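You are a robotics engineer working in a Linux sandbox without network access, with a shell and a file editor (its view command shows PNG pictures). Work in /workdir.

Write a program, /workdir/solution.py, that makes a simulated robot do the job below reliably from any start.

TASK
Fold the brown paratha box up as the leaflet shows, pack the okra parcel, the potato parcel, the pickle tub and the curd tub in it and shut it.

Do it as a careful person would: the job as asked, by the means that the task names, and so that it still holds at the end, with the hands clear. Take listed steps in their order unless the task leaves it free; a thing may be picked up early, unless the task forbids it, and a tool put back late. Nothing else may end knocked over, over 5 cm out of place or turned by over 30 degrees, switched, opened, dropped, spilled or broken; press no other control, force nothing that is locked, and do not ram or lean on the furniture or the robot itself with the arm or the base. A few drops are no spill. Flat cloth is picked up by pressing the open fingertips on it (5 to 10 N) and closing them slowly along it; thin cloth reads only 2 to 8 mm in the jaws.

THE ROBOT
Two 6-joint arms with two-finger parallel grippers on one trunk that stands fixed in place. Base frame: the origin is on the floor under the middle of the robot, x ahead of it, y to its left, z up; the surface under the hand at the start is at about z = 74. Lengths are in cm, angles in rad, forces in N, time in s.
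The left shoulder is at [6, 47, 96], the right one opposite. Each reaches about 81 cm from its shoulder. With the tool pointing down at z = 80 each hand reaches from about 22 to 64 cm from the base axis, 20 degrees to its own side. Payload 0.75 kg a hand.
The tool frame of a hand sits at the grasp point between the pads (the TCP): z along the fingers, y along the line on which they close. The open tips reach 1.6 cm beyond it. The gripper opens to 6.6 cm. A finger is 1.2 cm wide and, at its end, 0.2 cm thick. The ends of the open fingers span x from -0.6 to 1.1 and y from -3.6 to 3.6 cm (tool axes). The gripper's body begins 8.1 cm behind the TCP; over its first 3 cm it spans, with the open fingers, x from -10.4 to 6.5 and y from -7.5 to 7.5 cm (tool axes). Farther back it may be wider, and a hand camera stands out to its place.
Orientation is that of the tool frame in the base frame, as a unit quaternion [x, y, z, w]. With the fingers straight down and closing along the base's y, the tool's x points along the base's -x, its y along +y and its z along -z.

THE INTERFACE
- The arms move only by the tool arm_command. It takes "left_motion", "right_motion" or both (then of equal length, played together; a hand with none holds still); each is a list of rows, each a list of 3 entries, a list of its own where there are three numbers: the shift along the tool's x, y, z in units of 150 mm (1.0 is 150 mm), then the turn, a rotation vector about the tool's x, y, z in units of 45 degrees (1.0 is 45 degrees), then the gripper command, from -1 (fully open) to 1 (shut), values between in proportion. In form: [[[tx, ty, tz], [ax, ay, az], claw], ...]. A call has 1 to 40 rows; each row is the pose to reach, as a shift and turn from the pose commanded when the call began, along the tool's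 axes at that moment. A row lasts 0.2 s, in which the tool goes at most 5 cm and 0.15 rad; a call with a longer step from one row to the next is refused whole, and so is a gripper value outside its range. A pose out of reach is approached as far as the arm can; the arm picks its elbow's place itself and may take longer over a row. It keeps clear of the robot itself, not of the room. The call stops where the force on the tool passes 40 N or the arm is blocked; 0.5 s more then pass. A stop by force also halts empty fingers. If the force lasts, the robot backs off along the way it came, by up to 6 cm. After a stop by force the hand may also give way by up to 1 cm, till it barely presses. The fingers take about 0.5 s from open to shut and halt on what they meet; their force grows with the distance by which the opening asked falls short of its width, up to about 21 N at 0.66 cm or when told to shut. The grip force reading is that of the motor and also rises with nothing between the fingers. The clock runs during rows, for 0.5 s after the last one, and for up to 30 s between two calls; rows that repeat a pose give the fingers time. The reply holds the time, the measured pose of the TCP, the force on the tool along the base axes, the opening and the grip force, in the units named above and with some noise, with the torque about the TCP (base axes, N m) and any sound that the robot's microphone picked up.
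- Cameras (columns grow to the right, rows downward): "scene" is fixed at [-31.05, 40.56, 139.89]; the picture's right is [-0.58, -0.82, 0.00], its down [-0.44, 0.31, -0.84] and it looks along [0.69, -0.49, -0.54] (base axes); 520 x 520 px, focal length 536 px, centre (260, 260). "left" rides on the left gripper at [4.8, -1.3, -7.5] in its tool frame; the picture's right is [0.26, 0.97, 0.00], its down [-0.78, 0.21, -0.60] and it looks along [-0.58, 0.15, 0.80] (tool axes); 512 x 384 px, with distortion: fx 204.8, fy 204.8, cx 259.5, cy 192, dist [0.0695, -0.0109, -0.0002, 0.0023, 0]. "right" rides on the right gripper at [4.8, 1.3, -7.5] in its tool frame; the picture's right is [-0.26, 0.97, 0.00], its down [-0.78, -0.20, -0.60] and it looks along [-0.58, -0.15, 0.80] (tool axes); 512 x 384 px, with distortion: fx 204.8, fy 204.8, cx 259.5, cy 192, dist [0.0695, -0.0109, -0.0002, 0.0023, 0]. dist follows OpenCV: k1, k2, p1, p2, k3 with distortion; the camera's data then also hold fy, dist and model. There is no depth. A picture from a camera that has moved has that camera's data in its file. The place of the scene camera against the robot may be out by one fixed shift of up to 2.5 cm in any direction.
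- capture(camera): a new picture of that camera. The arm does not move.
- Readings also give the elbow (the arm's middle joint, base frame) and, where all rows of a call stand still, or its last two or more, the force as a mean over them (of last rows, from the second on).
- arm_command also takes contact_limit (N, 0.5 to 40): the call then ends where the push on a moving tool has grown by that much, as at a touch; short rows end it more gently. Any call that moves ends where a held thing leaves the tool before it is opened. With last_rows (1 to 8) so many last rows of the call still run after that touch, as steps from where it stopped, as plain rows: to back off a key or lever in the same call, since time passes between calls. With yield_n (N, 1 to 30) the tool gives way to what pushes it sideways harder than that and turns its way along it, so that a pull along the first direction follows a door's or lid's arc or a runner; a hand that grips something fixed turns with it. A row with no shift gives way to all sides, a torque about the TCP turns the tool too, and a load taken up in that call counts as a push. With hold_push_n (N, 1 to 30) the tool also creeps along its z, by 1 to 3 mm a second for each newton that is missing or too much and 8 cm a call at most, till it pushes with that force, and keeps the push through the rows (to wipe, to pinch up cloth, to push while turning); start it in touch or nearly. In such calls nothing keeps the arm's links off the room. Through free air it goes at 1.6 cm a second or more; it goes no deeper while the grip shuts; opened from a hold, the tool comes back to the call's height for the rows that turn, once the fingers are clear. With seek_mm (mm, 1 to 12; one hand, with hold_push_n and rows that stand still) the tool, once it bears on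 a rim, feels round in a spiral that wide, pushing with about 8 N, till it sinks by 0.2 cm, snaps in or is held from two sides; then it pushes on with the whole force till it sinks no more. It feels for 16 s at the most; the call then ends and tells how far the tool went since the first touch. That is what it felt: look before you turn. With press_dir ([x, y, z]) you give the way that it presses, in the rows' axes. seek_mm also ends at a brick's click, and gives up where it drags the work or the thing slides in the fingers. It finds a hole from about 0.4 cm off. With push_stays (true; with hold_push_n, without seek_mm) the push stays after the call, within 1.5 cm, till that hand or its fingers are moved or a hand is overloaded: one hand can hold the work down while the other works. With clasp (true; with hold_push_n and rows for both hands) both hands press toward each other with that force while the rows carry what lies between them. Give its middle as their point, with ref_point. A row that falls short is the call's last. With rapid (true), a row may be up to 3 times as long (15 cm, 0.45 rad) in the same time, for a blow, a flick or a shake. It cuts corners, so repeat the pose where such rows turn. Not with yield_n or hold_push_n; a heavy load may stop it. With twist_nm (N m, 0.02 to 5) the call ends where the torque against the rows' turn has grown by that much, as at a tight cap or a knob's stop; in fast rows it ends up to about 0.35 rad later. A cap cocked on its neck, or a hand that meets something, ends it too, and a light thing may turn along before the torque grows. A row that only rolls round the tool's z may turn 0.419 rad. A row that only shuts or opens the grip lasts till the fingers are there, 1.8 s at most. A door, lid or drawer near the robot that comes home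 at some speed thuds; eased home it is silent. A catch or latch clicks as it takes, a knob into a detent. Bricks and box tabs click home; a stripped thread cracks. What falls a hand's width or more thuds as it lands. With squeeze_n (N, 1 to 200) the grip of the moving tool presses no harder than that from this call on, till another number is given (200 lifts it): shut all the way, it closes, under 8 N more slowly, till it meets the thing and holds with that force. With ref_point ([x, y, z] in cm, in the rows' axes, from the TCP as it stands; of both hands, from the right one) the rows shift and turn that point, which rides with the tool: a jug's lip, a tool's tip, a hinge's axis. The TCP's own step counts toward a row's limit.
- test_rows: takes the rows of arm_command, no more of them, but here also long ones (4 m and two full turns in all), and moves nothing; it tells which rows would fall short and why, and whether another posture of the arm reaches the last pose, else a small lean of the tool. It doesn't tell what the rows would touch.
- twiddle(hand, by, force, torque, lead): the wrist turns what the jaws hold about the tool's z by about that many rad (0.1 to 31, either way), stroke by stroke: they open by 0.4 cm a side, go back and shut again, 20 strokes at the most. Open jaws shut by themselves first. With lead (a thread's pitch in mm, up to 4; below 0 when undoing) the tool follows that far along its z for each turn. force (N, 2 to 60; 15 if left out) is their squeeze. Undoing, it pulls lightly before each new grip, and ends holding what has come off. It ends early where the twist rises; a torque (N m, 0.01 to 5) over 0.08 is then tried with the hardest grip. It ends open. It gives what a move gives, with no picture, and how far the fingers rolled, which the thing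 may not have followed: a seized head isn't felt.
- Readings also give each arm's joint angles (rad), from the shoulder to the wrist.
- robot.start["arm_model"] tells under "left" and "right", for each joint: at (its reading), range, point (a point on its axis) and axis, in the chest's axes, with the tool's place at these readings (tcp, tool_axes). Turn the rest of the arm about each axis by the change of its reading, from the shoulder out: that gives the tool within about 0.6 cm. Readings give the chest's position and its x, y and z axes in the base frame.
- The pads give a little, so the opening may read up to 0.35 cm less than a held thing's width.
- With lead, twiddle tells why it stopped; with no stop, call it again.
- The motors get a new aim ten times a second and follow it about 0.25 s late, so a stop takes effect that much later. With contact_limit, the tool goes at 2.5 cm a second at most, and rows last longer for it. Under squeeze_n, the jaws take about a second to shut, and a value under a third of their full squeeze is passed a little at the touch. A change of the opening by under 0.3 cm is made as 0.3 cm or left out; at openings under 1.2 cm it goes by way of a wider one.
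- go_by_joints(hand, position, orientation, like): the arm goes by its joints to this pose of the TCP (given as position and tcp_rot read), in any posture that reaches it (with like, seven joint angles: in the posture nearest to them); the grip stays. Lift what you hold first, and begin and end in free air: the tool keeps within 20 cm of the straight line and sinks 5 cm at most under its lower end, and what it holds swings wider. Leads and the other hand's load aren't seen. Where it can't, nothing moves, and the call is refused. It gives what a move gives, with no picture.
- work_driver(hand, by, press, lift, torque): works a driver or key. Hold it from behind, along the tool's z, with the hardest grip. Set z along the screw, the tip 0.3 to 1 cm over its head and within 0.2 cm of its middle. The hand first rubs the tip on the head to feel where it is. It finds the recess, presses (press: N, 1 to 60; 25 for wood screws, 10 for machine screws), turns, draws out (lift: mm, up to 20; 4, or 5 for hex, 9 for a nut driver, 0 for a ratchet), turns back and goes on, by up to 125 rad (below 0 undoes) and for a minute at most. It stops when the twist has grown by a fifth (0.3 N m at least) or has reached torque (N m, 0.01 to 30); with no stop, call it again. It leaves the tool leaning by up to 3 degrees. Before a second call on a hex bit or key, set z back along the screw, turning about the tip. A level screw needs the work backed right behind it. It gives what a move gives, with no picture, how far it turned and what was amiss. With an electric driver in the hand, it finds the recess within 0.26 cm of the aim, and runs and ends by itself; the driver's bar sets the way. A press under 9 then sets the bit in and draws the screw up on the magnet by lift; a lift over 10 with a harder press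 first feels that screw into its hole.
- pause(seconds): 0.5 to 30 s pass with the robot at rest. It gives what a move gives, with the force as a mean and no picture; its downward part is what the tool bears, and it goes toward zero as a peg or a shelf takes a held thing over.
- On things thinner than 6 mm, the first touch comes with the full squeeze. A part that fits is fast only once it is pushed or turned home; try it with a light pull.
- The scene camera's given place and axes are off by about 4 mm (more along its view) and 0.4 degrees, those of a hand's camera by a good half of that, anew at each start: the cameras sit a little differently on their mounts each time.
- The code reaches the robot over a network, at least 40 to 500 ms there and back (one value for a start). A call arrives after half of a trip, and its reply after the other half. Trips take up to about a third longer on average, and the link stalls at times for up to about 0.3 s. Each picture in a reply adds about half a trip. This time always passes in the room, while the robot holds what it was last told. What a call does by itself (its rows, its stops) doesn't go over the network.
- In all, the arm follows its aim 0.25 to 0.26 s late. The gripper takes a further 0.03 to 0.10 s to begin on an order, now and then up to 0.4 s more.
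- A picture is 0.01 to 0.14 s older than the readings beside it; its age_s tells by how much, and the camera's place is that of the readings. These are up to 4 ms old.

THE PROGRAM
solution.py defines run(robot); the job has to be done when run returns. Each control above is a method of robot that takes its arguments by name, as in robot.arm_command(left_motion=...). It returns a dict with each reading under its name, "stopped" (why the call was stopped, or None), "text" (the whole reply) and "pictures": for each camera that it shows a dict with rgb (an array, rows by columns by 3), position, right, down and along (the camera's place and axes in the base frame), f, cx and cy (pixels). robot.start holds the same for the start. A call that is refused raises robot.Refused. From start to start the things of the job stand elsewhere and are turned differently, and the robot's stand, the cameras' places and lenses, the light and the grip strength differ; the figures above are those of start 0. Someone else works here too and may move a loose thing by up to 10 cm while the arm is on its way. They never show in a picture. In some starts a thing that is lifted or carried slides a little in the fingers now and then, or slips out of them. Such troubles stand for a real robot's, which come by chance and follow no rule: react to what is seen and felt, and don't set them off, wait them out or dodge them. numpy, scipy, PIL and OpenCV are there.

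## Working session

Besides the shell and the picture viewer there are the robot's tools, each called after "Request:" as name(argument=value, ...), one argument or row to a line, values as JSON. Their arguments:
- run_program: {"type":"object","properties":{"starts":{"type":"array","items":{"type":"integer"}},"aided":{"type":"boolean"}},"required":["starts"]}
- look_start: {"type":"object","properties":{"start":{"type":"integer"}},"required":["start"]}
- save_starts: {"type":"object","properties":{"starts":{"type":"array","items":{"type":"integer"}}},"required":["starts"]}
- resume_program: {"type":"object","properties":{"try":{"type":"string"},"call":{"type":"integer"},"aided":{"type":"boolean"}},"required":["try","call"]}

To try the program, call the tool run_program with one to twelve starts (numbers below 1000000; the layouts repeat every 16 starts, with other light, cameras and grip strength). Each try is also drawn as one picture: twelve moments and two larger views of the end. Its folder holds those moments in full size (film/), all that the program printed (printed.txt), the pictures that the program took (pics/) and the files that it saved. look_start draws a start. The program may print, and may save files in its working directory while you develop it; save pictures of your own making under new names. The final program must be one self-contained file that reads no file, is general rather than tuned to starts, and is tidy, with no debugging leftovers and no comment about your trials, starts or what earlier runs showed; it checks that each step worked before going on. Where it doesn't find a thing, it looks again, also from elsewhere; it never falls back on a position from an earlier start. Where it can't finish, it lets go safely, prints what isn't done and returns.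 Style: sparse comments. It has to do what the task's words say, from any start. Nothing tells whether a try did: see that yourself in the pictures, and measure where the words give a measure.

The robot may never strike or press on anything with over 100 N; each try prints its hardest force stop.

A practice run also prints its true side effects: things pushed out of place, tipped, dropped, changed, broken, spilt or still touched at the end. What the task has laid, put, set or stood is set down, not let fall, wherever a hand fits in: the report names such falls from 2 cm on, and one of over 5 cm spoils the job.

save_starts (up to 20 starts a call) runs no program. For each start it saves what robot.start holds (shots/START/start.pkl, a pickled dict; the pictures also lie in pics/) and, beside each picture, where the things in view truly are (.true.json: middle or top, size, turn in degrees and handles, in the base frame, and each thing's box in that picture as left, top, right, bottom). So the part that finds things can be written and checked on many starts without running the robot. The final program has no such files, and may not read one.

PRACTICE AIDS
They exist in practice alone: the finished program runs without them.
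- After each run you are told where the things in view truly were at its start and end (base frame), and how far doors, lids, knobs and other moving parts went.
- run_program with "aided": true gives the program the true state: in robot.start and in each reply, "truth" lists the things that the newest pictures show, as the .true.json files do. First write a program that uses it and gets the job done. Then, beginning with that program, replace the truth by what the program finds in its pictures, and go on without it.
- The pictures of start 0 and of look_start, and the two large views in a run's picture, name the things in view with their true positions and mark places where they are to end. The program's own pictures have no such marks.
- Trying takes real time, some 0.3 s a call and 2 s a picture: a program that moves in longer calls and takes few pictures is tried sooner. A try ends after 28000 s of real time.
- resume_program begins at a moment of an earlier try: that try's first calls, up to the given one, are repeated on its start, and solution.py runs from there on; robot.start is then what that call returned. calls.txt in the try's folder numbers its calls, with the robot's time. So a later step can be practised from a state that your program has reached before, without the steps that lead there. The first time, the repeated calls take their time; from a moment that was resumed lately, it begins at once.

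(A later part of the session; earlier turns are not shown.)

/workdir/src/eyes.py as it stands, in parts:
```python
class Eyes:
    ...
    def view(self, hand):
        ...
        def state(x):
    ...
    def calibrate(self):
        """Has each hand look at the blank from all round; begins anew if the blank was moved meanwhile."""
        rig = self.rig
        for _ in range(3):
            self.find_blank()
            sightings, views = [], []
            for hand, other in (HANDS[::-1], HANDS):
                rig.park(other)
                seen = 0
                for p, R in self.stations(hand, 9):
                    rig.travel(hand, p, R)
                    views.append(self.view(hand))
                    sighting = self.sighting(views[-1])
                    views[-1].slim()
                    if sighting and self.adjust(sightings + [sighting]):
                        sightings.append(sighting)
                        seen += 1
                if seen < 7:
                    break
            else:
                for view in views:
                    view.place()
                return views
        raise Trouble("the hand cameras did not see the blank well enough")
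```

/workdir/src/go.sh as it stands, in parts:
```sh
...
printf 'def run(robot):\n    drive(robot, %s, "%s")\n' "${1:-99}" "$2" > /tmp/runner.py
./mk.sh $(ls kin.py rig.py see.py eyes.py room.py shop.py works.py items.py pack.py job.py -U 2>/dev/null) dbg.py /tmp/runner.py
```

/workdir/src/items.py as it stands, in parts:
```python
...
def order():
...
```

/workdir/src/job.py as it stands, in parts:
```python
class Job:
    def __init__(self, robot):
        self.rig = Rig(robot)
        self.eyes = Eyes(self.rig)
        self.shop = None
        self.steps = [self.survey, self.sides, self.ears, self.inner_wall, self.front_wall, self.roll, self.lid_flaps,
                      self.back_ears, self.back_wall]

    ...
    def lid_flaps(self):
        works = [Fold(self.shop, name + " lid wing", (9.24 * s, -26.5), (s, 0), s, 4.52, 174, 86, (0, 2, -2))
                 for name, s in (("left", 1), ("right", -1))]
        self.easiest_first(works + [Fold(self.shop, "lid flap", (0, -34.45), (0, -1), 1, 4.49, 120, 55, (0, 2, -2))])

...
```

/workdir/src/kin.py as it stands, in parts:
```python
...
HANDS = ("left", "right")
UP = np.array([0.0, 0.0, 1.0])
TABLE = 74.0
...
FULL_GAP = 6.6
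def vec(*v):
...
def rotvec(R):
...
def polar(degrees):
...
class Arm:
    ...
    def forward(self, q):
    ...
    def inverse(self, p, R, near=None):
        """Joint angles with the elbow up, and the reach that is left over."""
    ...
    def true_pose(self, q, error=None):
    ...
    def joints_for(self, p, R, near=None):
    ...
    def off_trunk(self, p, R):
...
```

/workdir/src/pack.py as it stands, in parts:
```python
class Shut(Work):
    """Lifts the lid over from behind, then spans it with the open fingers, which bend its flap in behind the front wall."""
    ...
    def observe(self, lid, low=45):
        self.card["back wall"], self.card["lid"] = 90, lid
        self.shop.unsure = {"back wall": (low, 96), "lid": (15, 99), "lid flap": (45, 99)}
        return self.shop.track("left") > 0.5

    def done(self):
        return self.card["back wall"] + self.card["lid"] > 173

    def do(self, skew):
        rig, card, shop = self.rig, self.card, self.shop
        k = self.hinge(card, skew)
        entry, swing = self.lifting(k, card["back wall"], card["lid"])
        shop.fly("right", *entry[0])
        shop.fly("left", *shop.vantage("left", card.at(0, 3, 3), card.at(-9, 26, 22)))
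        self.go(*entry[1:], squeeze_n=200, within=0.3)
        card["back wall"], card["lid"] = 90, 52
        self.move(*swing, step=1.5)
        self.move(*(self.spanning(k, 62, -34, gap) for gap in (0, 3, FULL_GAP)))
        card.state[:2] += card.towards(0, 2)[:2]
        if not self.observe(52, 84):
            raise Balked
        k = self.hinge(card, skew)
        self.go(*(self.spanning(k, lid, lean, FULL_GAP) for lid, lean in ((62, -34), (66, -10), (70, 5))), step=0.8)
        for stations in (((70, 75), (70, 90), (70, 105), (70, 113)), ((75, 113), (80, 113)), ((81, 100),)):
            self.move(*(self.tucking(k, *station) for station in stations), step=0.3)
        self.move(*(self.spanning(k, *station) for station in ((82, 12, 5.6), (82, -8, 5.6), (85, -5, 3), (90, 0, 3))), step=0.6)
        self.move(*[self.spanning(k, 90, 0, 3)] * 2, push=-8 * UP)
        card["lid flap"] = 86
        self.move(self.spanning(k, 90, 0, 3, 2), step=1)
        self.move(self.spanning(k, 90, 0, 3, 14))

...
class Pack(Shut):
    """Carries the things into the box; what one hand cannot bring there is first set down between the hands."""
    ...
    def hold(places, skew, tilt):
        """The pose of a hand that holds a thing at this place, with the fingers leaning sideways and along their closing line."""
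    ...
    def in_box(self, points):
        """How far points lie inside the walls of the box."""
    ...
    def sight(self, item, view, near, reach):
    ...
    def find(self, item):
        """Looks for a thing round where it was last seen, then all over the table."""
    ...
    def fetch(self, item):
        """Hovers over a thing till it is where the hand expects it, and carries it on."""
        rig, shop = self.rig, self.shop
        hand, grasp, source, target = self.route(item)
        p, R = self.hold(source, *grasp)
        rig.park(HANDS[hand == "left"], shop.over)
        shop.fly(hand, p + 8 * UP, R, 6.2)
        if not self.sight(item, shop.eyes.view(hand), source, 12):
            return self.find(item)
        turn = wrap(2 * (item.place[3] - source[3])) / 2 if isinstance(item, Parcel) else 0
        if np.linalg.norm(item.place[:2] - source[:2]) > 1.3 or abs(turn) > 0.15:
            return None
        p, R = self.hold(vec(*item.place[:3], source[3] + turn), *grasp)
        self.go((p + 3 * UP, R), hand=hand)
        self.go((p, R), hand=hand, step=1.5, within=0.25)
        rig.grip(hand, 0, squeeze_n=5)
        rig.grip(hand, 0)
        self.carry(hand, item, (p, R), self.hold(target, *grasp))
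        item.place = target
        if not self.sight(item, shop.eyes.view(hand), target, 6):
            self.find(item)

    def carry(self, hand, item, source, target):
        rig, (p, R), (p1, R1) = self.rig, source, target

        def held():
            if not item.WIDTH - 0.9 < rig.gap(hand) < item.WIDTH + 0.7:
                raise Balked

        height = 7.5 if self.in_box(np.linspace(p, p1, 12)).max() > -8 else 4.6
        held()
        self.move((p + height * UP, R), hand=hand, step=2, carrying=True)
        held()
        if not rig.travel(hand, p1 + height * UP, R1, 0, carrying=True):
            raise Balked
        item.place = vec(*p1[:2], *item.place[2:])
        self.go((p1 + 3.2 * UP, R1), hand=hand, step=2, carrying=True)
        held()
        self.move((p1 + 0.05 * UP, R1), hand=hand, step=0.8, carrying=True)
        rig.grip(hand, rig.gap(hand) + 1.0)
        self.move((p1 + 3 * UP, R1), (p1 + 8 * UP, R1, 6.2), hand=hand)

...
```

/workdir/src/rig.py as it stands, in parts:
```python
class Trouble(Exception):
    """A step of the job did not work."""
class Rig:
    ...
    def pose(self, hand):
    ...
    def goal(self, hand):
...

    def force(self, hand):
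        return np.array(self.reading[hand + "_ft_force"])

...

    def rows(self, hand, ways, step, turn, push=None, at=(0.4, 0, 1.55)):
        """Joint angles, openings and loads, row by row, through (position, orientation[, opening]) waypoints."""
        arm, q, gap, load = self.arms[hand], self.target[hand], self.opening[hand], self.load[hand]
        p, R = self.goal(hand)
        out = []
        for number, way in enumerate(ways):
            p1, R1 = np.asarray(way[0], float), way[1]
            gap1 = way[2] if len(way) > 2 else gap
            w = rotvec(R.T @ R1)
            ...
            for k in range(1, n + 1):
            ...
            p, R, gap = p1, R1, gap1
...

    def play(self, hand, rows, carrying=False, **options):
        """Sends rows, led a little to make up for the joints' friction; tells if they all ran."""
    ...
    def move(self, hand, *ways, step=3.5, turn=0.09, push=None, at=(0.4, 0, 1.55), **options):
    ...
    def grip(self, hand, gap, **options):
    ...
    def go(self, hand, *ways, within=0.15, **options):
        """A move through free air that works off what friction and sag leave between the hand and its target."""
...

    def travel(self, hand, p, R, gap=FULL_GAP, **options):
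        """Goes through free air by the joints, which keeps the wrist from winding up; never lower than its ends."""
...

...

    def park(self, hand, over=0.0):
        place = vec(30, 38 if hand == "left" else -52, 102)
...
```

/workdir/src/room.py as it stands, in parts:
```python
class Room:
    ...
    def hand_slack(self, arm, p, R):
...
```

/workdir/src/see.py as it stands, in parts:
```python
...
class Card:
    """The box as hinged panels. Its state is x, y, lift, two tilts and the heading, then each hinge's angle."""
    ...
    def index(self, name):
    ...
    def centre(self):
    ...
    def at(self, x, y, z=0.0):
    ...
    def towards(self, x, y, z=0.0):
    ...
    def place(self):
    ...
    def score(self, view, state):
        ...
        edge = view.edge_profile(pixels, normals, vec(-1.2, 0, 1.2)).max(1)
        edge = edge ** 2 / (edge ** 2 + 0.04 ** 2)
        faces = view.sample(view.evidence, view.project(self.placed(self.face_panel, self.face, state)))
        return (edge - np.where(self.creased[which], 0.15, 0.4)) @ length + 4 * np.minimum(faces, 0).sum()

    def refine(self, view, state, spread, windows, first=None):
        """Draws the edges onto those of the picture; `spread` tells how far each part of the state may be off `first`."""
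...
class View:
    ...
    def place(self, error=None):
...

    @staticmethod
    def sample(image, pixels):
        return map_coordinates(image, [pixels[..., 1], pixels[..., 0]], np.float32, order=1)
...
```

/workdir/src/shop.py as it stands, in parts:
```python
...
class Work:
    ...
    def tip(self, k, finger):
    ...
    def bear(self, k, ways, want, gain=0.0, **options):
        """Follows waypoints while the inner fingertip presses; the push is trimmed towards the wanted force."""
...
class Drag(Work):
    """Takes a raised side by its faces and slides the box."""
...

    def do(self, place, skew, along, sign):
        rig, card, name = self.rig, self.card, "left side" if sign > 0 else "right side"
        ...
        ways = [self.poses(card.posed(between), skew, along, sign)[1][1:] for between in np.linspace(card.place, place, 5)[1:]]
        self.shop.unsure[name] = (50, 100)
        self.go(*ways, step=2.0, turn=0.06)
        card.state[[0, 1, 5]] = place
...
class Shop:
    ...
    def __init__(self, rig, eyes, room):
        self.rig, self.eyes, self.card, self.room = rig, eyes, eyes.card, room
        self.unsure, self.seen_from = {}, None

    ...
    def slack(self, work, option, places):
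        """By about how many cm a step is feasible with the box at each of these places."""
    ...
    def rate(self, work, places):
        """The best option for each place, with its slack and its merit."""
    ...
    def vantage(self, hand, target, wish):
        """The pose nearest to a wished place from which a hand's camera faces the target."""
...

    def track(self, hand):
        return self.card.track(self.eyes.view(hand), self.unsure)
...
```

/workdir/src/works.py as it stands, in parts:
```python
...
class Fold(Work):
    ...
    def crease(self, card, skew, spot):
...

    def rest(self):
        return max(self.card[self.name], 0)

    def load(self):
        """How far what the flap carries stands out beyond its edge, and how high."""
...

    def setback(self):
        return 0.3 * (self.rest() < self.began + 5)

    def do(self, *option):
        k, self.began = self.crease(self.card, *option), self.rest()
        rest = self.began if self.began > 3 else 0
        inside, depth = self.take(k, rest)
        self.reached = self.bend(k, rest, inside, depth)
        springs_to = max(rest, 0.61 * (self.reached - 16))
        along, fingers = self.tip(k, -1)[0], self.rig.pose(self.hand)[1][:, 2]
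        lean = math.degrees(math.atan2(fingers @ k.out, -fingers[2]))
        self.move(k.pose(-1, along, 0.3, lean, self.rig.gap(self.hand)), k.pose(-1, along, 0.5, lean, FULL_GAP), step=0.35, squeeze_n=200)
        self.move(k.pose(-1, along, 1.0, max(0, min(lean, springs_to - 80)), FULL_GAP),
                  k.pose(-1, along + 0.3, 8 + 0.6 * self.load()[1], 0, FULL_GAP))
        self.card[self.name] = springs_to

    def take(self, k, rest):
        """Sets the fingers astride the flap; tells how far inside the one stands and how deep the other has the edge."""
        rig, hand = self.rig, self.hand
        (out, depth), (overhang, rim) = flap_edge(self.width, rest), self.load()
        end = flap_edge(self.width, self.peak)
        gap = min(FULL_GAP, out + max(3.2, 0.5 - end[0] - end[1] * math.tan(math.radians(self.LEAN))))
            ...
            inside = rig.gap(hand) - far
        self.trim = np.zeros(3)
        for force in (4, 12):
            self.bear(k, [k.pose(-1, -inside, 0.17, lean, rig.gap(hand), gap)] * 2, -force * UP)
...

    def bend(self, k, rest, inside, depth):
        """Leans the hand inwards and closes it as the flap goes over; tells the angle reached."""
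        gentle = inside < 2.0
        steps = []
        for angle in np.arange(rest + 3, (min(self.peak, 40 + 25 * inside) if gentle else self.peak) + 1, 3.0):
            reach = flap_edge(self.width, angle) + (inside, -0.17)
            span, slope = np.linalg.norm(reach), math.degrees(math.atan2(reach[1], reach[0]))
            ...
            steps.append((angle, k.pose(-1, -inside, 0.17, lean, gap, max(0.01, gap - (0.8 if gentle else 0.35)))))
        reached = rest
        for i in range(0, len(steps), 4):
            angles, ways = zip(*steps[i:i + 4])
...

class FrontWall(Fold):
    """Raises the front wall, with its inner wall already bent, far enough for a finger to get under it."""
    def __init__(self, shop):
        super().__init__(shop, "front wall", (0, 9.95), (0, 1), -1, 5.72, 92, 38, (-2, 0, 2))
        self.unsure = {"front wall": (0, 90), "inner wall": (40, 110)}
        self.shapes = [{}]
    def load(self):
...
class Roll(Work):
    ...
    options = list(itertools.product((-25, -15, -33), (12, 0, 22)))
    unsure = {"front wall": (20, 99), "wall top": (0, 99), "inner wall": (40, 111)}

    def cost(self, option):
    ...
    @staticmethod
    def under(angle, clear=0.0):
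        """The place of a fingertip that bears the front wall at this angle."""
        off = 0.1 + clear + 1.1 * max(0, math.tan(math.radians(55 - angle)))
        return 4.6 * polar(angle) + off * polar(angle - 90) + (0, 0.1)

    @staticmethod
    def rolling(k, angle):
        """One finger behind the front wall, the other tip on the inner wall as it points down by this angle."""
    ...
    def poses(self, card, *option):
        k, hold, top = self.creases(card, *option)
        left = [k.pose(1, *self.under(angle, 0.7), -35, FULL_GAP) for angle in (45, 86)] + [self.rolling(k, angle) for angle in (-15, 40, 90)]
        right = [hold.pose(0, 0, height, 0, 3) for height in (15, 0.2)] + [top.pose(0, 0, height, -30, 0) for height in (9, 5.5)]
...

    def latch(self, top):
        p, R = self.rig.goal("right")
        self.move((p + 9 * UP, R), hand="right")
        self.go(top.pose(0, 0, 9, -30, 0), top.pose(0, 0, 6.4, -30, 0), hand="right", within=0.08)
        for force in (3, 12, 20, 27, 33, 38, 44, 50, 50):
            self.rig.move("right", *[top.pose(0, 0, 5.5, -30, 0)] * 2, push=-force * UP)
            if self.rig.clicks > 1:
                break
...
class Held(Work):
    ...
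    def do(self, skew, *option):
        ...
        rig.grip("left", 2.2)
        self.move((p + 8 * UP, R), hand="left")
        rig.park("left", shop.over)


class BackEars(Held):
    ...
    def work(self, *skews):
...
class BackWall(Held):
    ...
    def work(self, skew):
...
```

```bash
cd /workdir/src; python3 - <<'EOF'
def sub(f, old, new, cnt=1):
    s=open(f).read()
    assert old in s, (f, old[:60])
    open(f,'w').write(s.replace(old,new) if cnt==0 else s.replace(old,new,cnt))
def between(f, a, b, new):
    s=open(f).read(); i=s.index(a); j=s.index(b,i) if b else len(s)
    open(f,'w').write(s[:i]+new+s[j:])

# ---- see
sub('see.py','''        edge = edge ** 2 / (edge ** 2 + 0.04 ** 2)
''','''        edge = edge ** 2 / (edge ** 2 + 0.04 ** 2)
        crowd = np.zeros(np.add(view.clear.shape, 2) // 2, np.float32)
        np.add.at(crowd, tuple(np.round(pixels[:, ::-1].T / 2).astype(int)), length)
        length = length * np.minimum(0.11 * np.maximum(length, 6) / view.sample(cv2.GaussianBlur(crowd, (7, 7), 1.2), pixels / 2), 1)
''')

# ---- rig
between('rig.py','    def rows(self','        for number, way in enumerate(ways):','''    def last(self, hand, rows):
        return rows[-1] if rows else (self.target[hand], self.opening[hand], self.load[hand])

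    def rows(self, hand, ways, step=3.5, turn=0.09, push=None, at=(0.4, 0, 1.55), after=()):
        """Joint angles, openings and loads, row by row, through (position, orientation[, opening]) waypoints."""
        arm, (q, gap, load), out = self.arms[hand], self.last(hand, after), list(after)
        p, R = arm.true_pose(q)
''')
between('rig.py','    def travel(self','    def park(self','''    def joint_rows(self, hand, p, R, gap, after=()):
        """A way through free air by the joints, which keeps the wrist from winding up; never lower than its ends."""
        arm, q0, rows = self.arms[hand], self.last(hand, after)[0], list(after)
        q1 = arm.joints_for(np.asarray(p, float), R)[0]
        poses = [arm.forward(q0 + s * (q1 - q0)) for s in np.linspace(0, 1, 21)]
        n = math.ceil(20 * max(max(np.linalg.norm(b[0] - a[0]) / 4.2, np.linalg.norm(rotvec(a[1].T @ b[1])) / 0.12)
                               for a, b in zip(poses, poses[1:])) + 1e-6)
        low = min(poses[0][0][2], poses[-1][0][2])
        near = min(arm.off_trunk(*poses[0]), arm.off_trunk(*poses[-1]), 1)
        for k in range(1, n + 1):
            q = q0 + k / n * (q1 - q0)
            p, R = arm.forward(q)
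            aside = np.maximum(vec(near - arm.off_trunk(p, R), 0, low - p[2]), 0)
            rows.append((arm.inverse(p + aside, R, q)[0], gap, np.zeros(6)))
        return rows

    def fly(self, hand, p, R, gap=FULL_GAP, over=0.0, **options):
        """Rises to the height `over`, travels and comes down again."""
        p0, R0 = self.goal(hand)
        rows = self.rows(hand, [(vec(*p0[:2], over), R0)] if p0[2] < over - 0.5 else [])
        rows = self.joint_rows(hand, vec(*p[:2], max(over, p[2])), R, gap, rows)
        return self.play(hand, self.rows(hand, [(p, R)] if p[2] < over else [], after=rows), **options)

''')
sub('eyes.py','rig.travel(hand, p, R)','rig.fly(hand, p, R)')

# ---- shop
sub('shop.py','''    def setback(self):
        return 0.3
''','''    def setback(self):
        return 0.3

    def lookouts(self, *option):
        return self.poses(self.card, *option)[:1]

    def check(self, option):
        self.shop.hover(self, option)
        return self.done()
''')
sub('shop.py','''    def do(self, place, skew, along, sign):''','''    def lookouts(self, *option):
        (hand, p, R), _ = self.poses(self.card, *option)
        return [(hand, p + self.card.towards(-aside * option[2], 0, 3), R) for aside in (8, 4, 0)]

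    def do(self, place, skew, along, sign):''')
sub('shop.py','''        self.shop.unsure[name] = (50, 100)
''','''        self.shop.touched({name: (50, 100)})
''')
sub('shop.py','self.unsure, self.seen_from = {}, None','self.unsure, self.fresh = {}, False')
between('shop.py','    def track(self, hand):',None,'''    def touched(self, hinges):
        self.unsure.update(hinges)
        self.fresh = False

    def track(self, hand):
        return self.card.track(self.eyes.view(hand), {name: span for name, span in self.unsure.items() if name not in self.card.locked})

    def watch(self, hand):
        """Updates the box from a hand's camera; looks from elsewhere if it is not plainly where it was thought to be."""
        card, was = self.card, self.card.state.copy()
        share = self.track(hand)
        if share < 0.7 or np.abs((card.state - was)[[0, 1, 5]] * (1, 1, 8)).max() > 3:
            sign = 1 if hand == "left" else -1
            for aside in ((-6, 10 * sign), (4, 14 * sign), (-8, 0), None):
                if aside is None:
                    raise Trouble("the box was lost from sight")
                if share < 0.55:
                    card.state = was.copy()
                wish = vec(*(card.centre[:2] + aside), max(self.over + 4, TABLE + 24))
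                self.fly(hand, *self.vantage(hand, card.at(0, -3), wish))
                share = self.track(hand)
                if share >= 0.55:
                    break
        self.unsure, self.fresh = {}, True

    def lookout(self, work, option):
        poses = work.lookouts(*option)
        return next((pose for pose in poses if self.room.hand_slack(self.rig.arms[pose[0]], *pose[1:]) > 0.2), poses[-1])

    def hover(self, work, option):
        """Looks at the box from near where the hand is going to work, unless it has just done so."""
        for attempt in range(3):
            hand, p, R = self.lookout(work, option)
            p0, R0 = self.rig.goal(hand)
            self.rig.park(HANDS[hand == "left"], self.over)
            if np.linalg.norm(p - p0) > 4 or np.linalg.norm(rotvec(R0.T @ R)) > 0.45:
                self.fly(hand, p, R)
                self.fresh = False
            if self.fresh or attempt == 2:
                return
            self.watch(hand)

    def approach(self, work):
        for attempt in range(4):
            plan = self.plan(work) if attempt < 3 else None
            if plan:
                drag = Drag(self)
                self.hover(drag, plan[1])
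                drag.do(plan[0], *plan[1])
            option = work.options[self.rate(work, self.card.place[None])[0][0]]
            before = self.slack(work, option, self.card.place[None])[0]
            if before > -1.5:
                self.hover(work, option)
                if self.slack(work, option, self.card.place[None])[0] > min(before, 0.3) - 0.6:
                    return option
        raise Trouble("there is no place for the box at which the hands reach to " + work.title)

    def withdraw(self):
        """Lets go and lifts both hands off the box."""
        for hand in HANDS:
            p, R = self.rig.pose(hand)
            if p[2] < self.over - 1:
                gap = min(self.rig.gap(hand) + 1.5, FULL_GAP)
                self.rig.move(hand, *[(p, R, gap)] * 3)
                back = p - 4 * R[:, 2]
                self.rig.move(hand, (back, R), (vec(*back[:2], max(self.over, back[2])), R), step=2)

    def carry_out(self, work):
        for _ in range(work.tries):
            try:
                option = self.approach(work)
                self.touched(work.unsure)
                work.do(*option)
                if work.check(option):
                    return
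                work.handicap[option] += work.setback()
            except Balked:
                self.fresh = False
                self.withdraw()
        raise Trouble("could not " + work.title)
''')

# ---- works: Fold
between('works.py','    def rest(self):','    def load(self):','''    def lookouts(self, *option):
        """A low flap shows its angle best from outside, a steep one from inside."""
        k, rest = self.crease(self.card, *option), self.rest()
        asides = () if rest < 3 else ((8, 16, 0), (7, 15, 14), (4, 14, 14)) if rest < 45 else ((-9, 17, 0), (-7, 15, -12), (-4, 15, 0))
        return [(self.hand, *k.pose(0, *aside, FULL_GAP)[:2]) for aside in asides + ((1, 14, 0),)]

    def rest(self):
        return max(self.card[self.name], 0)

''')
between('works.py','    def do(self, *option):\n        k, self.began','    def take(self','''    def do(self, *option):
        rig, hand = self.rig, self.hand
        k, self.began = self.crease(self.card, *option), self.rest()
        rest = self.began if self.began > 6 else 0
        inside, depth = self.take(k, rest)
        self.reached = self.bend(k, rest, inside, depth) if rest or rig.squeeze(hand) > 3.5 else 0
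        springs_to = self.card[self.name] = max(rest, 0.61 * (self.reached - 16))
        along, fingers = self.tip(k, -1)[0], rig.pose(hand)[1][:, 2]
        lean = math.degrees(math.atan2(fingers @ k.out, -fingers[2]))
        rows = rig.rows(hand, [k.pose(-1, along, 0.3, lean, rig.gap(hand)), k.pose(-1, along, 0.5, lean, FULL_GAP)], 0.35)
        away = [k.pose(-1, along, 1.0, max(0, min(lean, springs_to - 80)), FULL_GAP),
                k.pose(-1, along + 0.3, 8 + 0.6 * self.load()[1], 0, FULL_GAP), self.shop.lookout(self, option)[1:]]
        if self.reached > 130:
            self.shop.touched({name: (-28, 0) for name, panel in Card.PANELS.items() if panel[0] == self.name})
        if not rig.play(hand, rig.rows(hand, away, after=rows)):
            raise Balked

''')
between('works.py','    def bend(self','            reach = flap_edge','''    def bend(self, k, rest, inside, depth):
        """Leans the hand inwards and closes it as the flap goes over, till it slips or jams; tells the angle reached."""
        rig, gentle = self.rig, inside < 2.15
        steps = []
        for angle in np.arange(rest + 3, min(self.peak, 51 if not rest else 40 + 24 * inside if gentle else 180) + 1, 3.0):
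''')
between('works.py','        reached = rest\n','class FrontWall','''        reached, least = rest, np.inf
        for group in np.array_split(np.arange(len(steps)), len(steps) // 4 or 1):
            angles, ways = zip(*(steps[i] for i in group)) if len(group) else ([rest], [])
            if not self.bear(k, ways, -26 * UP - 4 * k.out, 0.5, squeeze_n=10 if not rest else 12 if gentle else 200):
                break
            if not rest and rig.squeeze(self.hand) < 1:
                break
            lag = (rig.pose(self.hand)[0] - rig.goal(self.hand)[0]) @ k.out
            if angles[-1] < 105 and lag > least + 0.45:
                break
            reached, least = angles[-1], min(least, lag)
        return reached


''')
sub('works.py','5.72, 92, 38, (-2, 0, 2))','5.72, 68, 22, (-2, 0, 2))')
sub('works.py','{"front wall": (0, 90), "inner wall": (40, 110)}','{"front wall": (0, 60)}')
sub('rig.py','''    def force(self, hand):''','''    def squeeze(self, hand):
        return self.reading[hand + "_finger_force"]

    def force(self, hand):''')

# ---- works: Roll
sub('works.py','''    unsure = {"front wall": (20, 99), "wall top": (0, 99), "inner wall": (40, 111)}
''','''    unsure = {"front wall": (15, 65)}
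    LOCKS = ["front wall", "wall top", "inner wall", "left side", "right side", "left front ear", "right front ear"]
''')
between('works.py','    def under(angle','    @staticmethod\n    def rolling','''    def under(angle, clear=0.0):
        """The place of a fingertip whose finger bears the front wall at this angle."""
        steep = max(angle, 55)
        along, height = 5.72 * polar(angle) - 1.4 * polar(steep) + (0.1 + clear) * polar(steep - 90)
        return vec(along, max(height + 0.1, 0.55))

''')
sub('works.py','''        left = [k.pose(1, *self.under(angle, 0.7), -35, FULL_GAP) for angle in (45, 86)] + [self.rolling(k, angle) for angle in (-15, 40, 90)]''',
'''        left = [k.pose(1, *self.under(angle, 0.7), lean, FULL_GAP) for angle, lean in ((25, -35), (86, -43))]
        left += [self.rolling(k, angle) for angle in (-15, 40, 90)]''')
between('works.py','    def done(self):\n        return self.rig.clicks','    def do(self, *option):\n        rig, card, shop','''    def done(self):
        return bool(self.card.locked)

    def follow(self, ways, trimmed, **options):
        """Moves on by a little; what the hand falls short of along some directions is added to the next move."""
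        self.move(*[(p + self.trim, R, gap) for p, R, gap in ways], step=0.5, **options)
        lack = ways[-1][0] - self.rig.pose(self.hand)[0]
        self.trim = self.trim + 0.6 * sum(np.clip(lack @ direction, -0.5, 0.5) * direction for direction in trimmed)
        if lack[2] < -1.3:
            raise Balked

''')
between('works.py','        self.trim = np.zeros(3)\n        for angles in (np.linspace(min','    def latch','''        self.trim, clicks = np.zeros(3), rig.clicks
        for angles in np.array_split(np.linspace(card["front wall"], 75, 9), 3) + [(80,), (83,), (85,), (86,)]:
            self.follow([k.pose(1, *self.under(angle), np.interp(angle, (60, 83), (-35, -43)), FULL_GAP) for angle in angles], (k.out, UP))
        card["front wall"] = 48
        self.follow([k.pose(1, *self.under(86), -42, 5.6)] * 2, (k.out, UP))
        for angles in np.split(np.arange(-15, 91, 5), (1, 2, 3, 4, 5, 7, 9, 12, 15, 18, 21)):
            self.follow([self.rolling(k, angle) for angle in angles], (k.out,), push=-3 * UP)
        card["wall top"] = 28
        self.move(*[k.pose(1, 0.1, 1.0, -1, 0.65, 0)] * 3, squeeze_n=7)
        self.latch(top)
        if rig.clicks > clicks:
            card.locked = self.LOCKS
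            for name in self.LOCKS:
                card[name] = 90
        rig.grip("left", 3 if card.locked else FULL_GAP)
        self.move(k.pose(0, -0.2, 11, -10, rig.opening["left"]))

''')
sub('works.py','''        p, R = self.rig.goal("right")
        self.move((p + 9 * UP, R), hand="right")
        self.go(top.pose(0, 0, 9, -30, 0), top.pose(0, 0, 6.4, -30, 0), hand="right", within=0.08)''',
'''        (p, R), clicks = self.rig.goal("right"), self.rig.clicks
        self.go((p + 9 * UP, R), top.pose(0, 0, 9, -30, 0), top.pose(0, 0, 6.4, -30, 0), hand="right", within=0.08)''')
sub('works.py','if self.rig.clicks > 1:','if self.rig.clicks > clicks + 1:')
sub('works.py','''        self.move((p + 8 * UP, R), hand="left")
        rig.park("left", shop.over)
''','''        self.move((p + 8 * UP, R), hand="left")
''')

# ---- pack
between('pack.py','    def carry(self, hand','    def do(self, skew):\n        for item','''    def holds(self, hand, item):
        return item.WIDTH - 0.9 < self.rig.gap(hand) < item.WIDTH + 0.7

    def bring(self, hand, item, p, R):
        """Lifts the held thing no higher than need be and sets it down at a pose; tells if nothing went amiss."""
        rig = self.rig
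        height = 7.5 if self.in_box(np.linspace(rig.goal(hand)[0], p, 12)).max() > -8 else 4.6
        return (self.holds(hand, item) and rig.fly(hand, p + 4 * UP, R, 0, p[2] + height, carrying=True)
                and rig.go(hand, (p + 3.1 * UP, R), carrying=True) and self.holds(hand, item)
                and rig.move(hand, (p + 0.05 * UP, R), step=0.8, carrying=True))

''')
between('pack.py','        self.carry(hand, item, (p, R)','    def holds(','''        arrived = self.bring(hand, item, *self.hold(target, *grasp))
        if not arrived:
            self.bring(hand, item, p, R)
        p, R = rig.goal(hand)
        rig.grip(hand, min(rig.gap(hand) + 1.0, FULL_GAP))
        self.move((p + 3 * UP, R), (p + 8 * UP, R, 6.2), hand=hand)
        item.place = target if arrived else vec(*p[:2], *item.place[2:])
        if not (arrived and self.sight(item, shop.eyes.view(hand), target, 6)):
            self.find(item)

''')
sub('pack.py','self.shop.unsure = {"back wall": (low, 96), "lid": (15, 99), "lid flap": (45, 99)}','self.shop.touched({"back wall": (low, 96), "lid": (15, 99), "lid flap": (25, 99)})')
sub('job.py','''                      self.back_ears, self.back_wall]''','''                      self.back_ears, self.back_wall, self.pack, self.shut]''')
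open('job.py','a').write('''
    def pack(self):
        self.shop.carry_out(Pack(self.shop, order()))

    def shut(self):
        self.shop.carry_out(Shut(self.shop))
        for hand in HANDS:
            self.rig.park(hand, self.shop.over)
''')
sub('job.py','174, 86,','174, 88,')
EOF
OMP_NUM_THREADS=1 python3 t10.py; OMP_NUM_THREADS=1 SEED=1 python3 t10.py | tail -12
```

```text
80 0.89 [ 0.22 -0.12  0.46] jump 1.8 left side=40>39/35
101 0.90 [-0.27 -0.09 -0.  ] jump 0.8 left side=74>76/81 left front ear=-7>-4/-3 left back ear=-5>-5/-3
135 0.95 [-0.2  -0.11  0.12] jump 0.6 right side=30>27/20
180 1.00 [-0.1   0.01 -0.06] jump 0.4 right side=95>90/88 right front ear=0>-19/-20 right back ear=0>0/-21
312 0.91 [0.25 0.28 0.35] jump 1.0 inner wall=72>90/81
379 0.95 [0.04 0.62 1.31] jump 0.7 front wall=63>55/50
428 1.00 [0.25 0.03 0.04] jump 0.5 front wall=60>60/50 wall top=-1>-1/2
576 0.94 [ 0.06 -0.36 -0.87] jump 1.7 left lid wing=20>20/0
597 0.93 [ 0.03 -0.38 -0.35] jump 0.4 left lid wing=20>20/0
637 1.00 [-0.01 -0.41 -0.36] jump 0.5 left lid wing=74>79/80
676 1.00 [-0.23  0.14 -0.07] jump 0.5 lid flap=27>27/19
678 0.92 [ 0.02 -0.47  1.45] jump 0.8 
713 1.00 [-0.18 -0.16  0.34] jump 1.5 lid flap=44>43/36
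rms [0.14 0.19 0.39] angles 6.22675016643243 cpu 0.11280055816417921
157 0.94 [-0.18 -0.09 -0.43] jump 1.6 right side=37>34/29
180 1.00 [-0.09  0.01 -0.06] jump 0.4 right side=92>90/88 right front ear=0>-19/-20 right back ear=0>0/-21
379 0.98 [0.06 0.39 0.59] jump 0.7 front wall=52>52/50
428 1.00 [0.03 0.13 0.36] jump 0.5 front wall=53>53/50 wall top=8>8/2
481 0.99 [-0.08  0.13  0.13] jump 2.2 front wall=46>46/50 wall top=39>39/29
576 0.93 [ 0.07 -0.31 -0.76] jump 1.7 left lid wing=20>20/0
597 0.93 [ 0.03 -0.35 -0.35] jump 0.4 left lid wing=20>20/0
637 0.89 [-0.09 -0.46  1.7 ] jump 0.5 left lid wing=87>101/80
676 1.00 [-0.33  0.13 -0.01] jump 0.5 lid flap=28>29/19
678 0.92 [ 0.02 -0.47  1.45] jump 0.8 
779 1.00 [-0.19  0.1  -0.23] jump 0.4 right lid wing=90>85/90
rms [0.13 0.18 0.41] angles 6.885465248506752 cpu 0.11077401488059696
```

```bash
cd /workdir/src; wc -l *.py; cat go.sh; cat mk.sh; cat kin.py rig.py
```

```text
    13 c1.py
   119 dbg.py
   101 eyes.py
   111 items.py
    56 job.py
   154 kin.py
    21 lg.py
    38 lib.py
   241 pack.py
   155 rig.py
    33 room.py
   288 see.py
   262 shop.py
    16 t1.py
    34 t10.py
    12 t2.py
    26 t3.py
    21 t4.py
    13 t5.py
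    23 t6.py
    25 t7.py
    25 t8.py
    10 t9.py
   383 works.py
  2180 total
#!/bin/bash
# go.sh [last step] [resume glob]
cd /workdir/src
printf 'def run(robot):\n    drive(robot, %s, "%s")\n' "${1:-99}" "$2" > /tmp/runner.py
./mk.sh $(ls kin.py rig.py see.py eyes.py room.py shop.py works.py items.py pack.py job.py -U 2>/dev/null) dbg.py /tmp/runner.py
#!/bin/bash
cd /workdir/src; cat "$@" > ../solution.py; python3 -m py_compile ../solution.py
import copy
import itertools
import math
import re

import cv2
import numpy as np
from scipy.ndimage import distance_transform_edt, map_coordinates
from scipy.optimize import least_squares
from scipy.spatial.transform import Rotation

HANDS = ("left", "right")
UP = np.array([0.0, 0.0, 1.0])
TABLE = 74.0
TRUNK = 17.4
FULL_GAP = 6.6


def vec(*v):
    return np.array(v, float)


def unit(v):
    v = np.asarray(v, float)
    return v / np.linalg.norm(v)


def rot(v):
    return cv2.Rodrigues(np.asarray(v, float).reshape(3, 1))[0]


def rotvec(R):
    return Rotation.from_matrix(R).as_rotvec()


def rot_about(k, a):
    i, j = (k + 1) % 3, (k + 2) % 3
    R, c, s = np.zeros(np.shape(a) + (3, 3)), np.cos(a), np.sin(a)
    R[..., i, i], R[..., j, j], R[..., j, i], R[..., i, j], R[..., k, k] = c, c, s, -s, 1
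    return R


def rot_y(a):
    return rot_about(1, a)


def rot_z(a):
    return rot_about(2, a)


def polar(degrees):
    return vec(math.cos(math.radians(degrees)), math.sin(math.radians(degrees)))


def wrap(a):
    return (a + math.pi) % (2 * math.pi) - math.pi


def axes(z, y):
    """Tool orientation with the fingers along z, closing as nearly as possible along y."""
    z = unit(z)
    y = unit(np.asarray(y, float) - z * np.dot(y, z))
    return np.column_stack([np.cross(y, z), y, z])


DOWN = axes(-UP, (0, 1, 0))


class Arm:
    """Kinematics of one arm; `error` holds joint offsets, base turn and shift, camera turn and shift."""

    USED = [0, 1, 3, 4, 5, 6]
    STIFFNESS = np.array([7000.0, 24000.0, 20000.0, 12000.0, 16000.0, 3000.0])
    BODY = np.array([(x, y, z) for x, y in ((-10.4, 0), (6.5, 0), (2.5, 7.5), (2.5, -7.5), (-2.5, 7.5), (-2.5, -7.5))
                     for z in (-8.1, -12)])

    def __init__(self, hand, start):
        model = start["arm_model"][hand]
        points = np.array(model["point"])
        self.sign = -1.0 if hand == "left" else 1.0
        self.shoulder = points[1] + np.round(start["chest position"], 1)
        self.upper = np.linalg.norm(points[3] - points[1])
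        self.fore = np.linalg.norm(points[5] - points[3])
        self.hand = np.linalg.norm(np.array(model["tcp"]) - points[5])
        elbow = points[3] - points[1]
        heading = self.sign * model["at"][0]
        reach = elbow[0] * math.cos(heading) + elbow[1] * math.sin(heading)
        self.crank = math.atan2(reach, elbow[2]) - model["at"][1]
        self.range = np.array(model["range"])[self.USED]
        self.error = np.zeros(18)

    def forward(self, q):
        turn = rot_z(self.sign * q[0])
        elbow = self.shoulder + turn @ rot_y(q[1] + self.crank)[:, 2] * self.upper
        fore = turn @ rot_y(q[1] + q[2])
        R = fore @ rot_z(self.sign * q[3]) @ rot_y(q[4]) @ rot_z(self.sign * q[5])
        return elbow + fore[:, 2] * self.fore + R[:, 2] * self.hand, R

    def inverse(self, p, R, near=None):
        """Joint angles with the elbow up, and the reach that is left over."""
        d = p - R[..., 2] * self.hand - self.shoulder
        heading, slope = np.arctan2(d[..., 1], d[..., 0]), np.arctan2(np.hypot(d[..., 0], d[..., 1]), d[..., 2])
        far = np.linalg.norm(d, axis=-1)
        inner = [np.arccos(np.clip((a * a + far * far - b * b) / (2 * a * far), -1, 1))
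                 for a, b in ((self.upper, self.fore), (self.fore, self.upper))]
        lift, fore = slope - inner[0] - self.crank, slope + inner[1]
        W = (rot_z(heading) @ rot_y(fore)).swapaxes(-1, -2) @ R
        roll, spin = np.arctan2(W[..., 1, 2], W[..., 0, 2]), np.arctan2(W[..., 2, 1], -W[..., 2, 0])
        bend = np.arccos(np.clip(W[..., 2, 2], -1, 1))
        q = np.stack([self.sign * heading, lift, fore - lift, self.sign * roll, bend, self.sign * spin], -1)
        if near is not None:
            flipped = np.r_[q[:3], q[3] + math.pi, -bend, q[5] + math.pi]
            q = min((near + wrap(o - near) for o in (q, flipped)), key=lambda o: np.abs(o - near).sum())
        return q, self.upper + self.fore - far

    def give(self, q, force, at):
        """How far the soft joints must be driven past q to push with this force at a point of the tool."""
        p, R = self.forward(q)
        moved = [self.forward(q + d) for d in 1e-5 * np.eye(6)]
        return np.array([force @ (p1 - p + (R1 - R) @ at) for p1, R1 in moved]) / 1e-5 / self.STIFFNESS

    def true_pose(self, q, error=None):
        e = self.error if error is None else error
        p, R = self.forward(q + e[:6])
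        base = rot(e[6:9])
        return self.shoulder + base @ (p - self.shoulder) + e[9:12], base @ R

    def joints_for(self, p, R, near=None):
        e = self.error
        base = rot(e[6:9])
        q, spare = self.inverse(self.shoulder + (p - e[9:12] - self.shoulder) @ base, base.T @ R,
                                None if near is None else near + e[:6])
        return q - e[:6], spare

    def off_trunk(self, p, R):
        return p[..., 0] + (R[..., 0, :] @ self.BODY.T).min(-1) - TRUNK - 0.8

    def slack(self, p, R):
        """By about how many cm a pose is clear of the limits of the arm; takes arrays of poses too."""
        q, spare = self.joints_for(p, R)
        limits = 14 * np.minimum(q - self.range[:, 0], self.range[:, 1] - q).min(-1) - 0.2
        wrist = 12 * np.minimum(q[..., 4] - 0.3, 2.0 - np.abs(q[..., 3]))
        return np.minimum.reduce([spare - 0.3, limits, wrist, self.off_trunk(p, R)])

    def corrected(self, q, p, R, error=None):
        """The true place of a frame on the gripper that reads as (p, R) at joint angles q."""
        p0, R0 = self.forward(q)
        p1, R1 = self.true_pose(q, error)
        return p1 + R1 @ R0.T @ (p - p0), R1 @ R0.T @ R

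    def camera(self, q, p, R, error=None):
        e = self.error if error is None else error
        p, R = self.corrected(q, p, R, e)
        return p + R @ e[15:18], R @ rot(e[12:15])


class Trouble(Exception):
    """A step of the job did not work."""


class Rig:
    """Moves the hands along paths given as true poses in the base frame."""

    FRICTION = np.array([0.004, 0.010, 0.009, 0.006, 0.009, 0.007])
    LEVER = np.array([45.0, 45.0, 35.0, 15.0, 25.0, 8.0])

    def __init__(self, robot):
        self.robot = robot
        self.reading, self.clicks = robot.start, 0
        self.arms = {hand: Arm(hand, robot.start) for hand in HANDS}
        self.opening = {hand: self.gap(hand) for hand in HANDS}
        self.aim, self.target, self.lead, self.load, self.sag = {}, {}, {}, {}, {}
        for hand in HANDS:
            self.give_up(hand)

    def give_up(self, hand):
        """The robot has dropped its aim and holds the hand where it is."""
        self.aim[hand], self.target[hand] = self.read_pose(hand), self.joints(hand)
        self.lead[hand], self.load[hand], self.sag[hand] = np.zeros((3, 6))

    def joints(self, hand):
        return np.array(self.reading[hand + "_joint angles"])[Arm.USED]

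    def read_pose(self, hand):
        return np.array(self.reading[hand + "_position"]), self.arms[hand].forward(self.joints(hand))[1]

    def pose(self, hand):
        return self.arms[hand].corrected(self.joints(hand), *self.read_pose(hand))

    def goal(self, hand):
        return self.arms[hand].true_pose(self.target[hand])

    def gap(self, hand):
        return self.reading[hand + "_finger_gap"]

    def squeeze(self, hand):
        return self.reading[hand + "_finger_force"]

    def force(self, hand):
        return np.array(self.reading[hand + "_ft_force"])

    def look(self, camera):
        picture = dict(self.robot.capture(camera=camera)["pictures"][camera])
        picture["camera"] = camera
        if camera in HANDS:
            picture["joints"], picture["gap"] = self.joints(camera), self.gap(camera)
        return picture

    def last(self, hand, rows):
        return rows[-1] if rows else (self.target[hand], self.opening[hand], self.load[hand])

    def rows(self, hand, ways, step=3.5, turn=0.09, push=None, at=(0.4, 0, 1.55), after=()):
        """Joint angles, openings and loads, row by row, through (position, orientation[, opening]) waypoints."""
        arm, (q, gap, load), out = self.arms[hand], self.last(hand, after), list(after)
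        p, R = arm.true_pose(q)
        for number, way in enumerate(ways):
            p1, R1 = np.asarray(way[0], float), way[1]
            gap1 = way[2] if len(way) > 2 else gap
            w = rotvec(R.T @ R1)
            n = max(1, math.ceil(max(np.linalg.norm(p1 - p) / step, np.linalg.norm(w) / turn) - 1e-6))
            for k in range(1, n + 1):
                q = arm.joints_for(p + (p1 - p) * k / n, R @ rot(w * k / n), q)[0]
                wanted = np.zeros(6) if push is None else arm.give(q, push, np.asarray(at, float))
                load = load + (wanted - load) / (1 if number else n - k + 1)
                out.append((q, gap + (gap1 - gap) * k / n, load))
            p, R, gap = p1, R1, gap1
        return out

    def play(self, hand, rows, carrying=False, **options):
        """Sends rows, led a little to make up for the joints' friction; tells if they all ran."""
        arm = self.arms[hand]
        while rows:
            (p0, R0), motion, passed = self.aim[hand], [], []
            p, R = p0, R0
            for number, (q, gap, load) in enumerate(rows):
                lead = np.clip(self.lead[hand] + 2 * (q - self.target[hand]), -self.FRICTION, self.FRICTION)
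                p1, R1 = arm.forward(q + load + lead + self.sag[hand])
                w = rotvec(R.T @ R1)
                n = 1 + int(max(np.linalg.norm(p1 - p) / 4.9, np.linalg.norm(w) / 0.145))
                if len(motion) + n > 40:
                    break
                claw = 1.0 if gap <= 0 else float(np.clip((3.3 - gap) / 3.39, -1, 1))
                for s in np.arange(1, n + 1) / n:
                    motion.append([(R0.T @ (p + s * (p1 - p) - p0) / 15).tolist(),
                                   (rotvec(R0.T @ R @ rot(s * w)) * 4 / math.pi).tolist(), claw])
                    passed.append(number + 1)
                p, R = self.aim[hand] = p1, R1
                self.target[hand], self.opening[hand], self.load[hand], self.lead[hand] = q, gap, load, lead
            self.reading = self.robot.arm_command(**{hand + "_motion": motion}, **options)
            self.clicks += "".join(re.findall(r"heard:.*", self.reading["text"])).count("click")
            let_go = re.search(r"stopped in row (\d+).*held thing left", self.reading["text"])
            if let_go and not carrying:
                self.aim[hand] = self.read_pose(hand)
                rows = rows[passed[int(let_go[1]) - 1] - 1:]
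            elif self.reading["stopped"] or hand + " hand out of reach" in self.reading["text"]:
                self.give_up(hand)
                return False
            else:
                rows = rows[passed[-1]:]
        return True

    def move(self, hand, *ways, step=3.5, turn=0.09, push=None, at=(0.4, 0, 1.55), **options):
        return self.play(hand, self.rows(hand, ways, step, turn, push, at), **options)

    def grip(self, hand, gap, **options):
        return self.play(hand, [(self.target[hand], gap, self.load[hand])] * 3, **options)

    def go(self, hand, *ways, within=0.15, **options):
        """A move through free air that works off what friction and sag leave between the hand and its target."""
        if not self.move(hand, *ways, **options):
            return False
        for _ in range(3):
            p, R = self.pose(hand)
            if np.linalg.norm(p - ways[-1][0]) + 8 * np.linalg.norm(rotvec(R.T @ ways[-1][1])) < 2 * within:
                break
            lack = self.target[hand] - self.joints(hand)
            lack = np.clip(lack, -0.03, 0.03) * (np.abs(lack) > 0.4 * within / self.LEVER)
            self.lead[hand] = np.where(lack * self.lead[hand] < 0, 0.5 * np.sign(lack) * self.FRICTION, self.lead[hand])
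            self.sag[hand] = self.sag[hand] + lack
            if not self.play(hand, [(self.target[hand], self.opening[hand], self.load[hand])]):
                return False
        return True

    def joint_rows(self, hand, p, R, gap, after=()):
        """A way through free air by the joints, which keeps the wrist from winding up; never lower than its ends."""
        arm, q0, rows = self.arms[hand], self.last(hand, after)[0], list(after)
        q1 = arm.joints_for(np.asarray(p, float), R)[0]
        poses = [arm.forward(q0 + s * (q1 - q0)) for s in np.linspace(0, 1, 21)]
        n = math.ceil(20 * max(max(np.linalg.norm(b[0] - a[0]) / 4.2, np.linalg.norm(rotvec(a[1].T @ b[1])) / 0.12)
                               for a, b in zip(poses, poses[1:])) + 1e-6)
        low = min(poses[0][0][2], poses[-1][0][2])
        near = min(arm.off_trunk(*poses[0]), arm.off_trunk(*poses[-1]), 1)
        for k in range(1, n + 1):
            q = q0 + k / n * (q1 - q0)
            p, R = arm.forward(q)
            aside = np.maximum(vec(near - arm.off_trunk(p, R), 0, low - p[2]), 0)
            rows.append((arm.inverse(p + aside, R, q)[0], gap, np.zeros(6)))
        return rows

    def fly(self, hand, p, R, gap=FULL_GAP, over=0.0, **options):
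        """Rises to the height `over`, travels and comes down again."""
        p0, R0 = self.goal(hand)
        rows = self.rows(hand, [(vec(*p0[:2], over), R0)] if p0[2] < over - 0.5 else [])
        rows = self.joint_rows(hand, vec(*p[:2], max(over, p[2])), R, gap, rows)
        return self.play(hand, self.rows(hand, [(p, R)] if p[2] < over else [], after=rows), **options)

    def park(self, hand, over=0.0):
        place = vec(30, 38 if hand == "left" else -52, 102)
        return np.linalg.norm(self.goal(hand)[0] - place) < 2 or self.fly(hand, place, DOWN, over=over)
```

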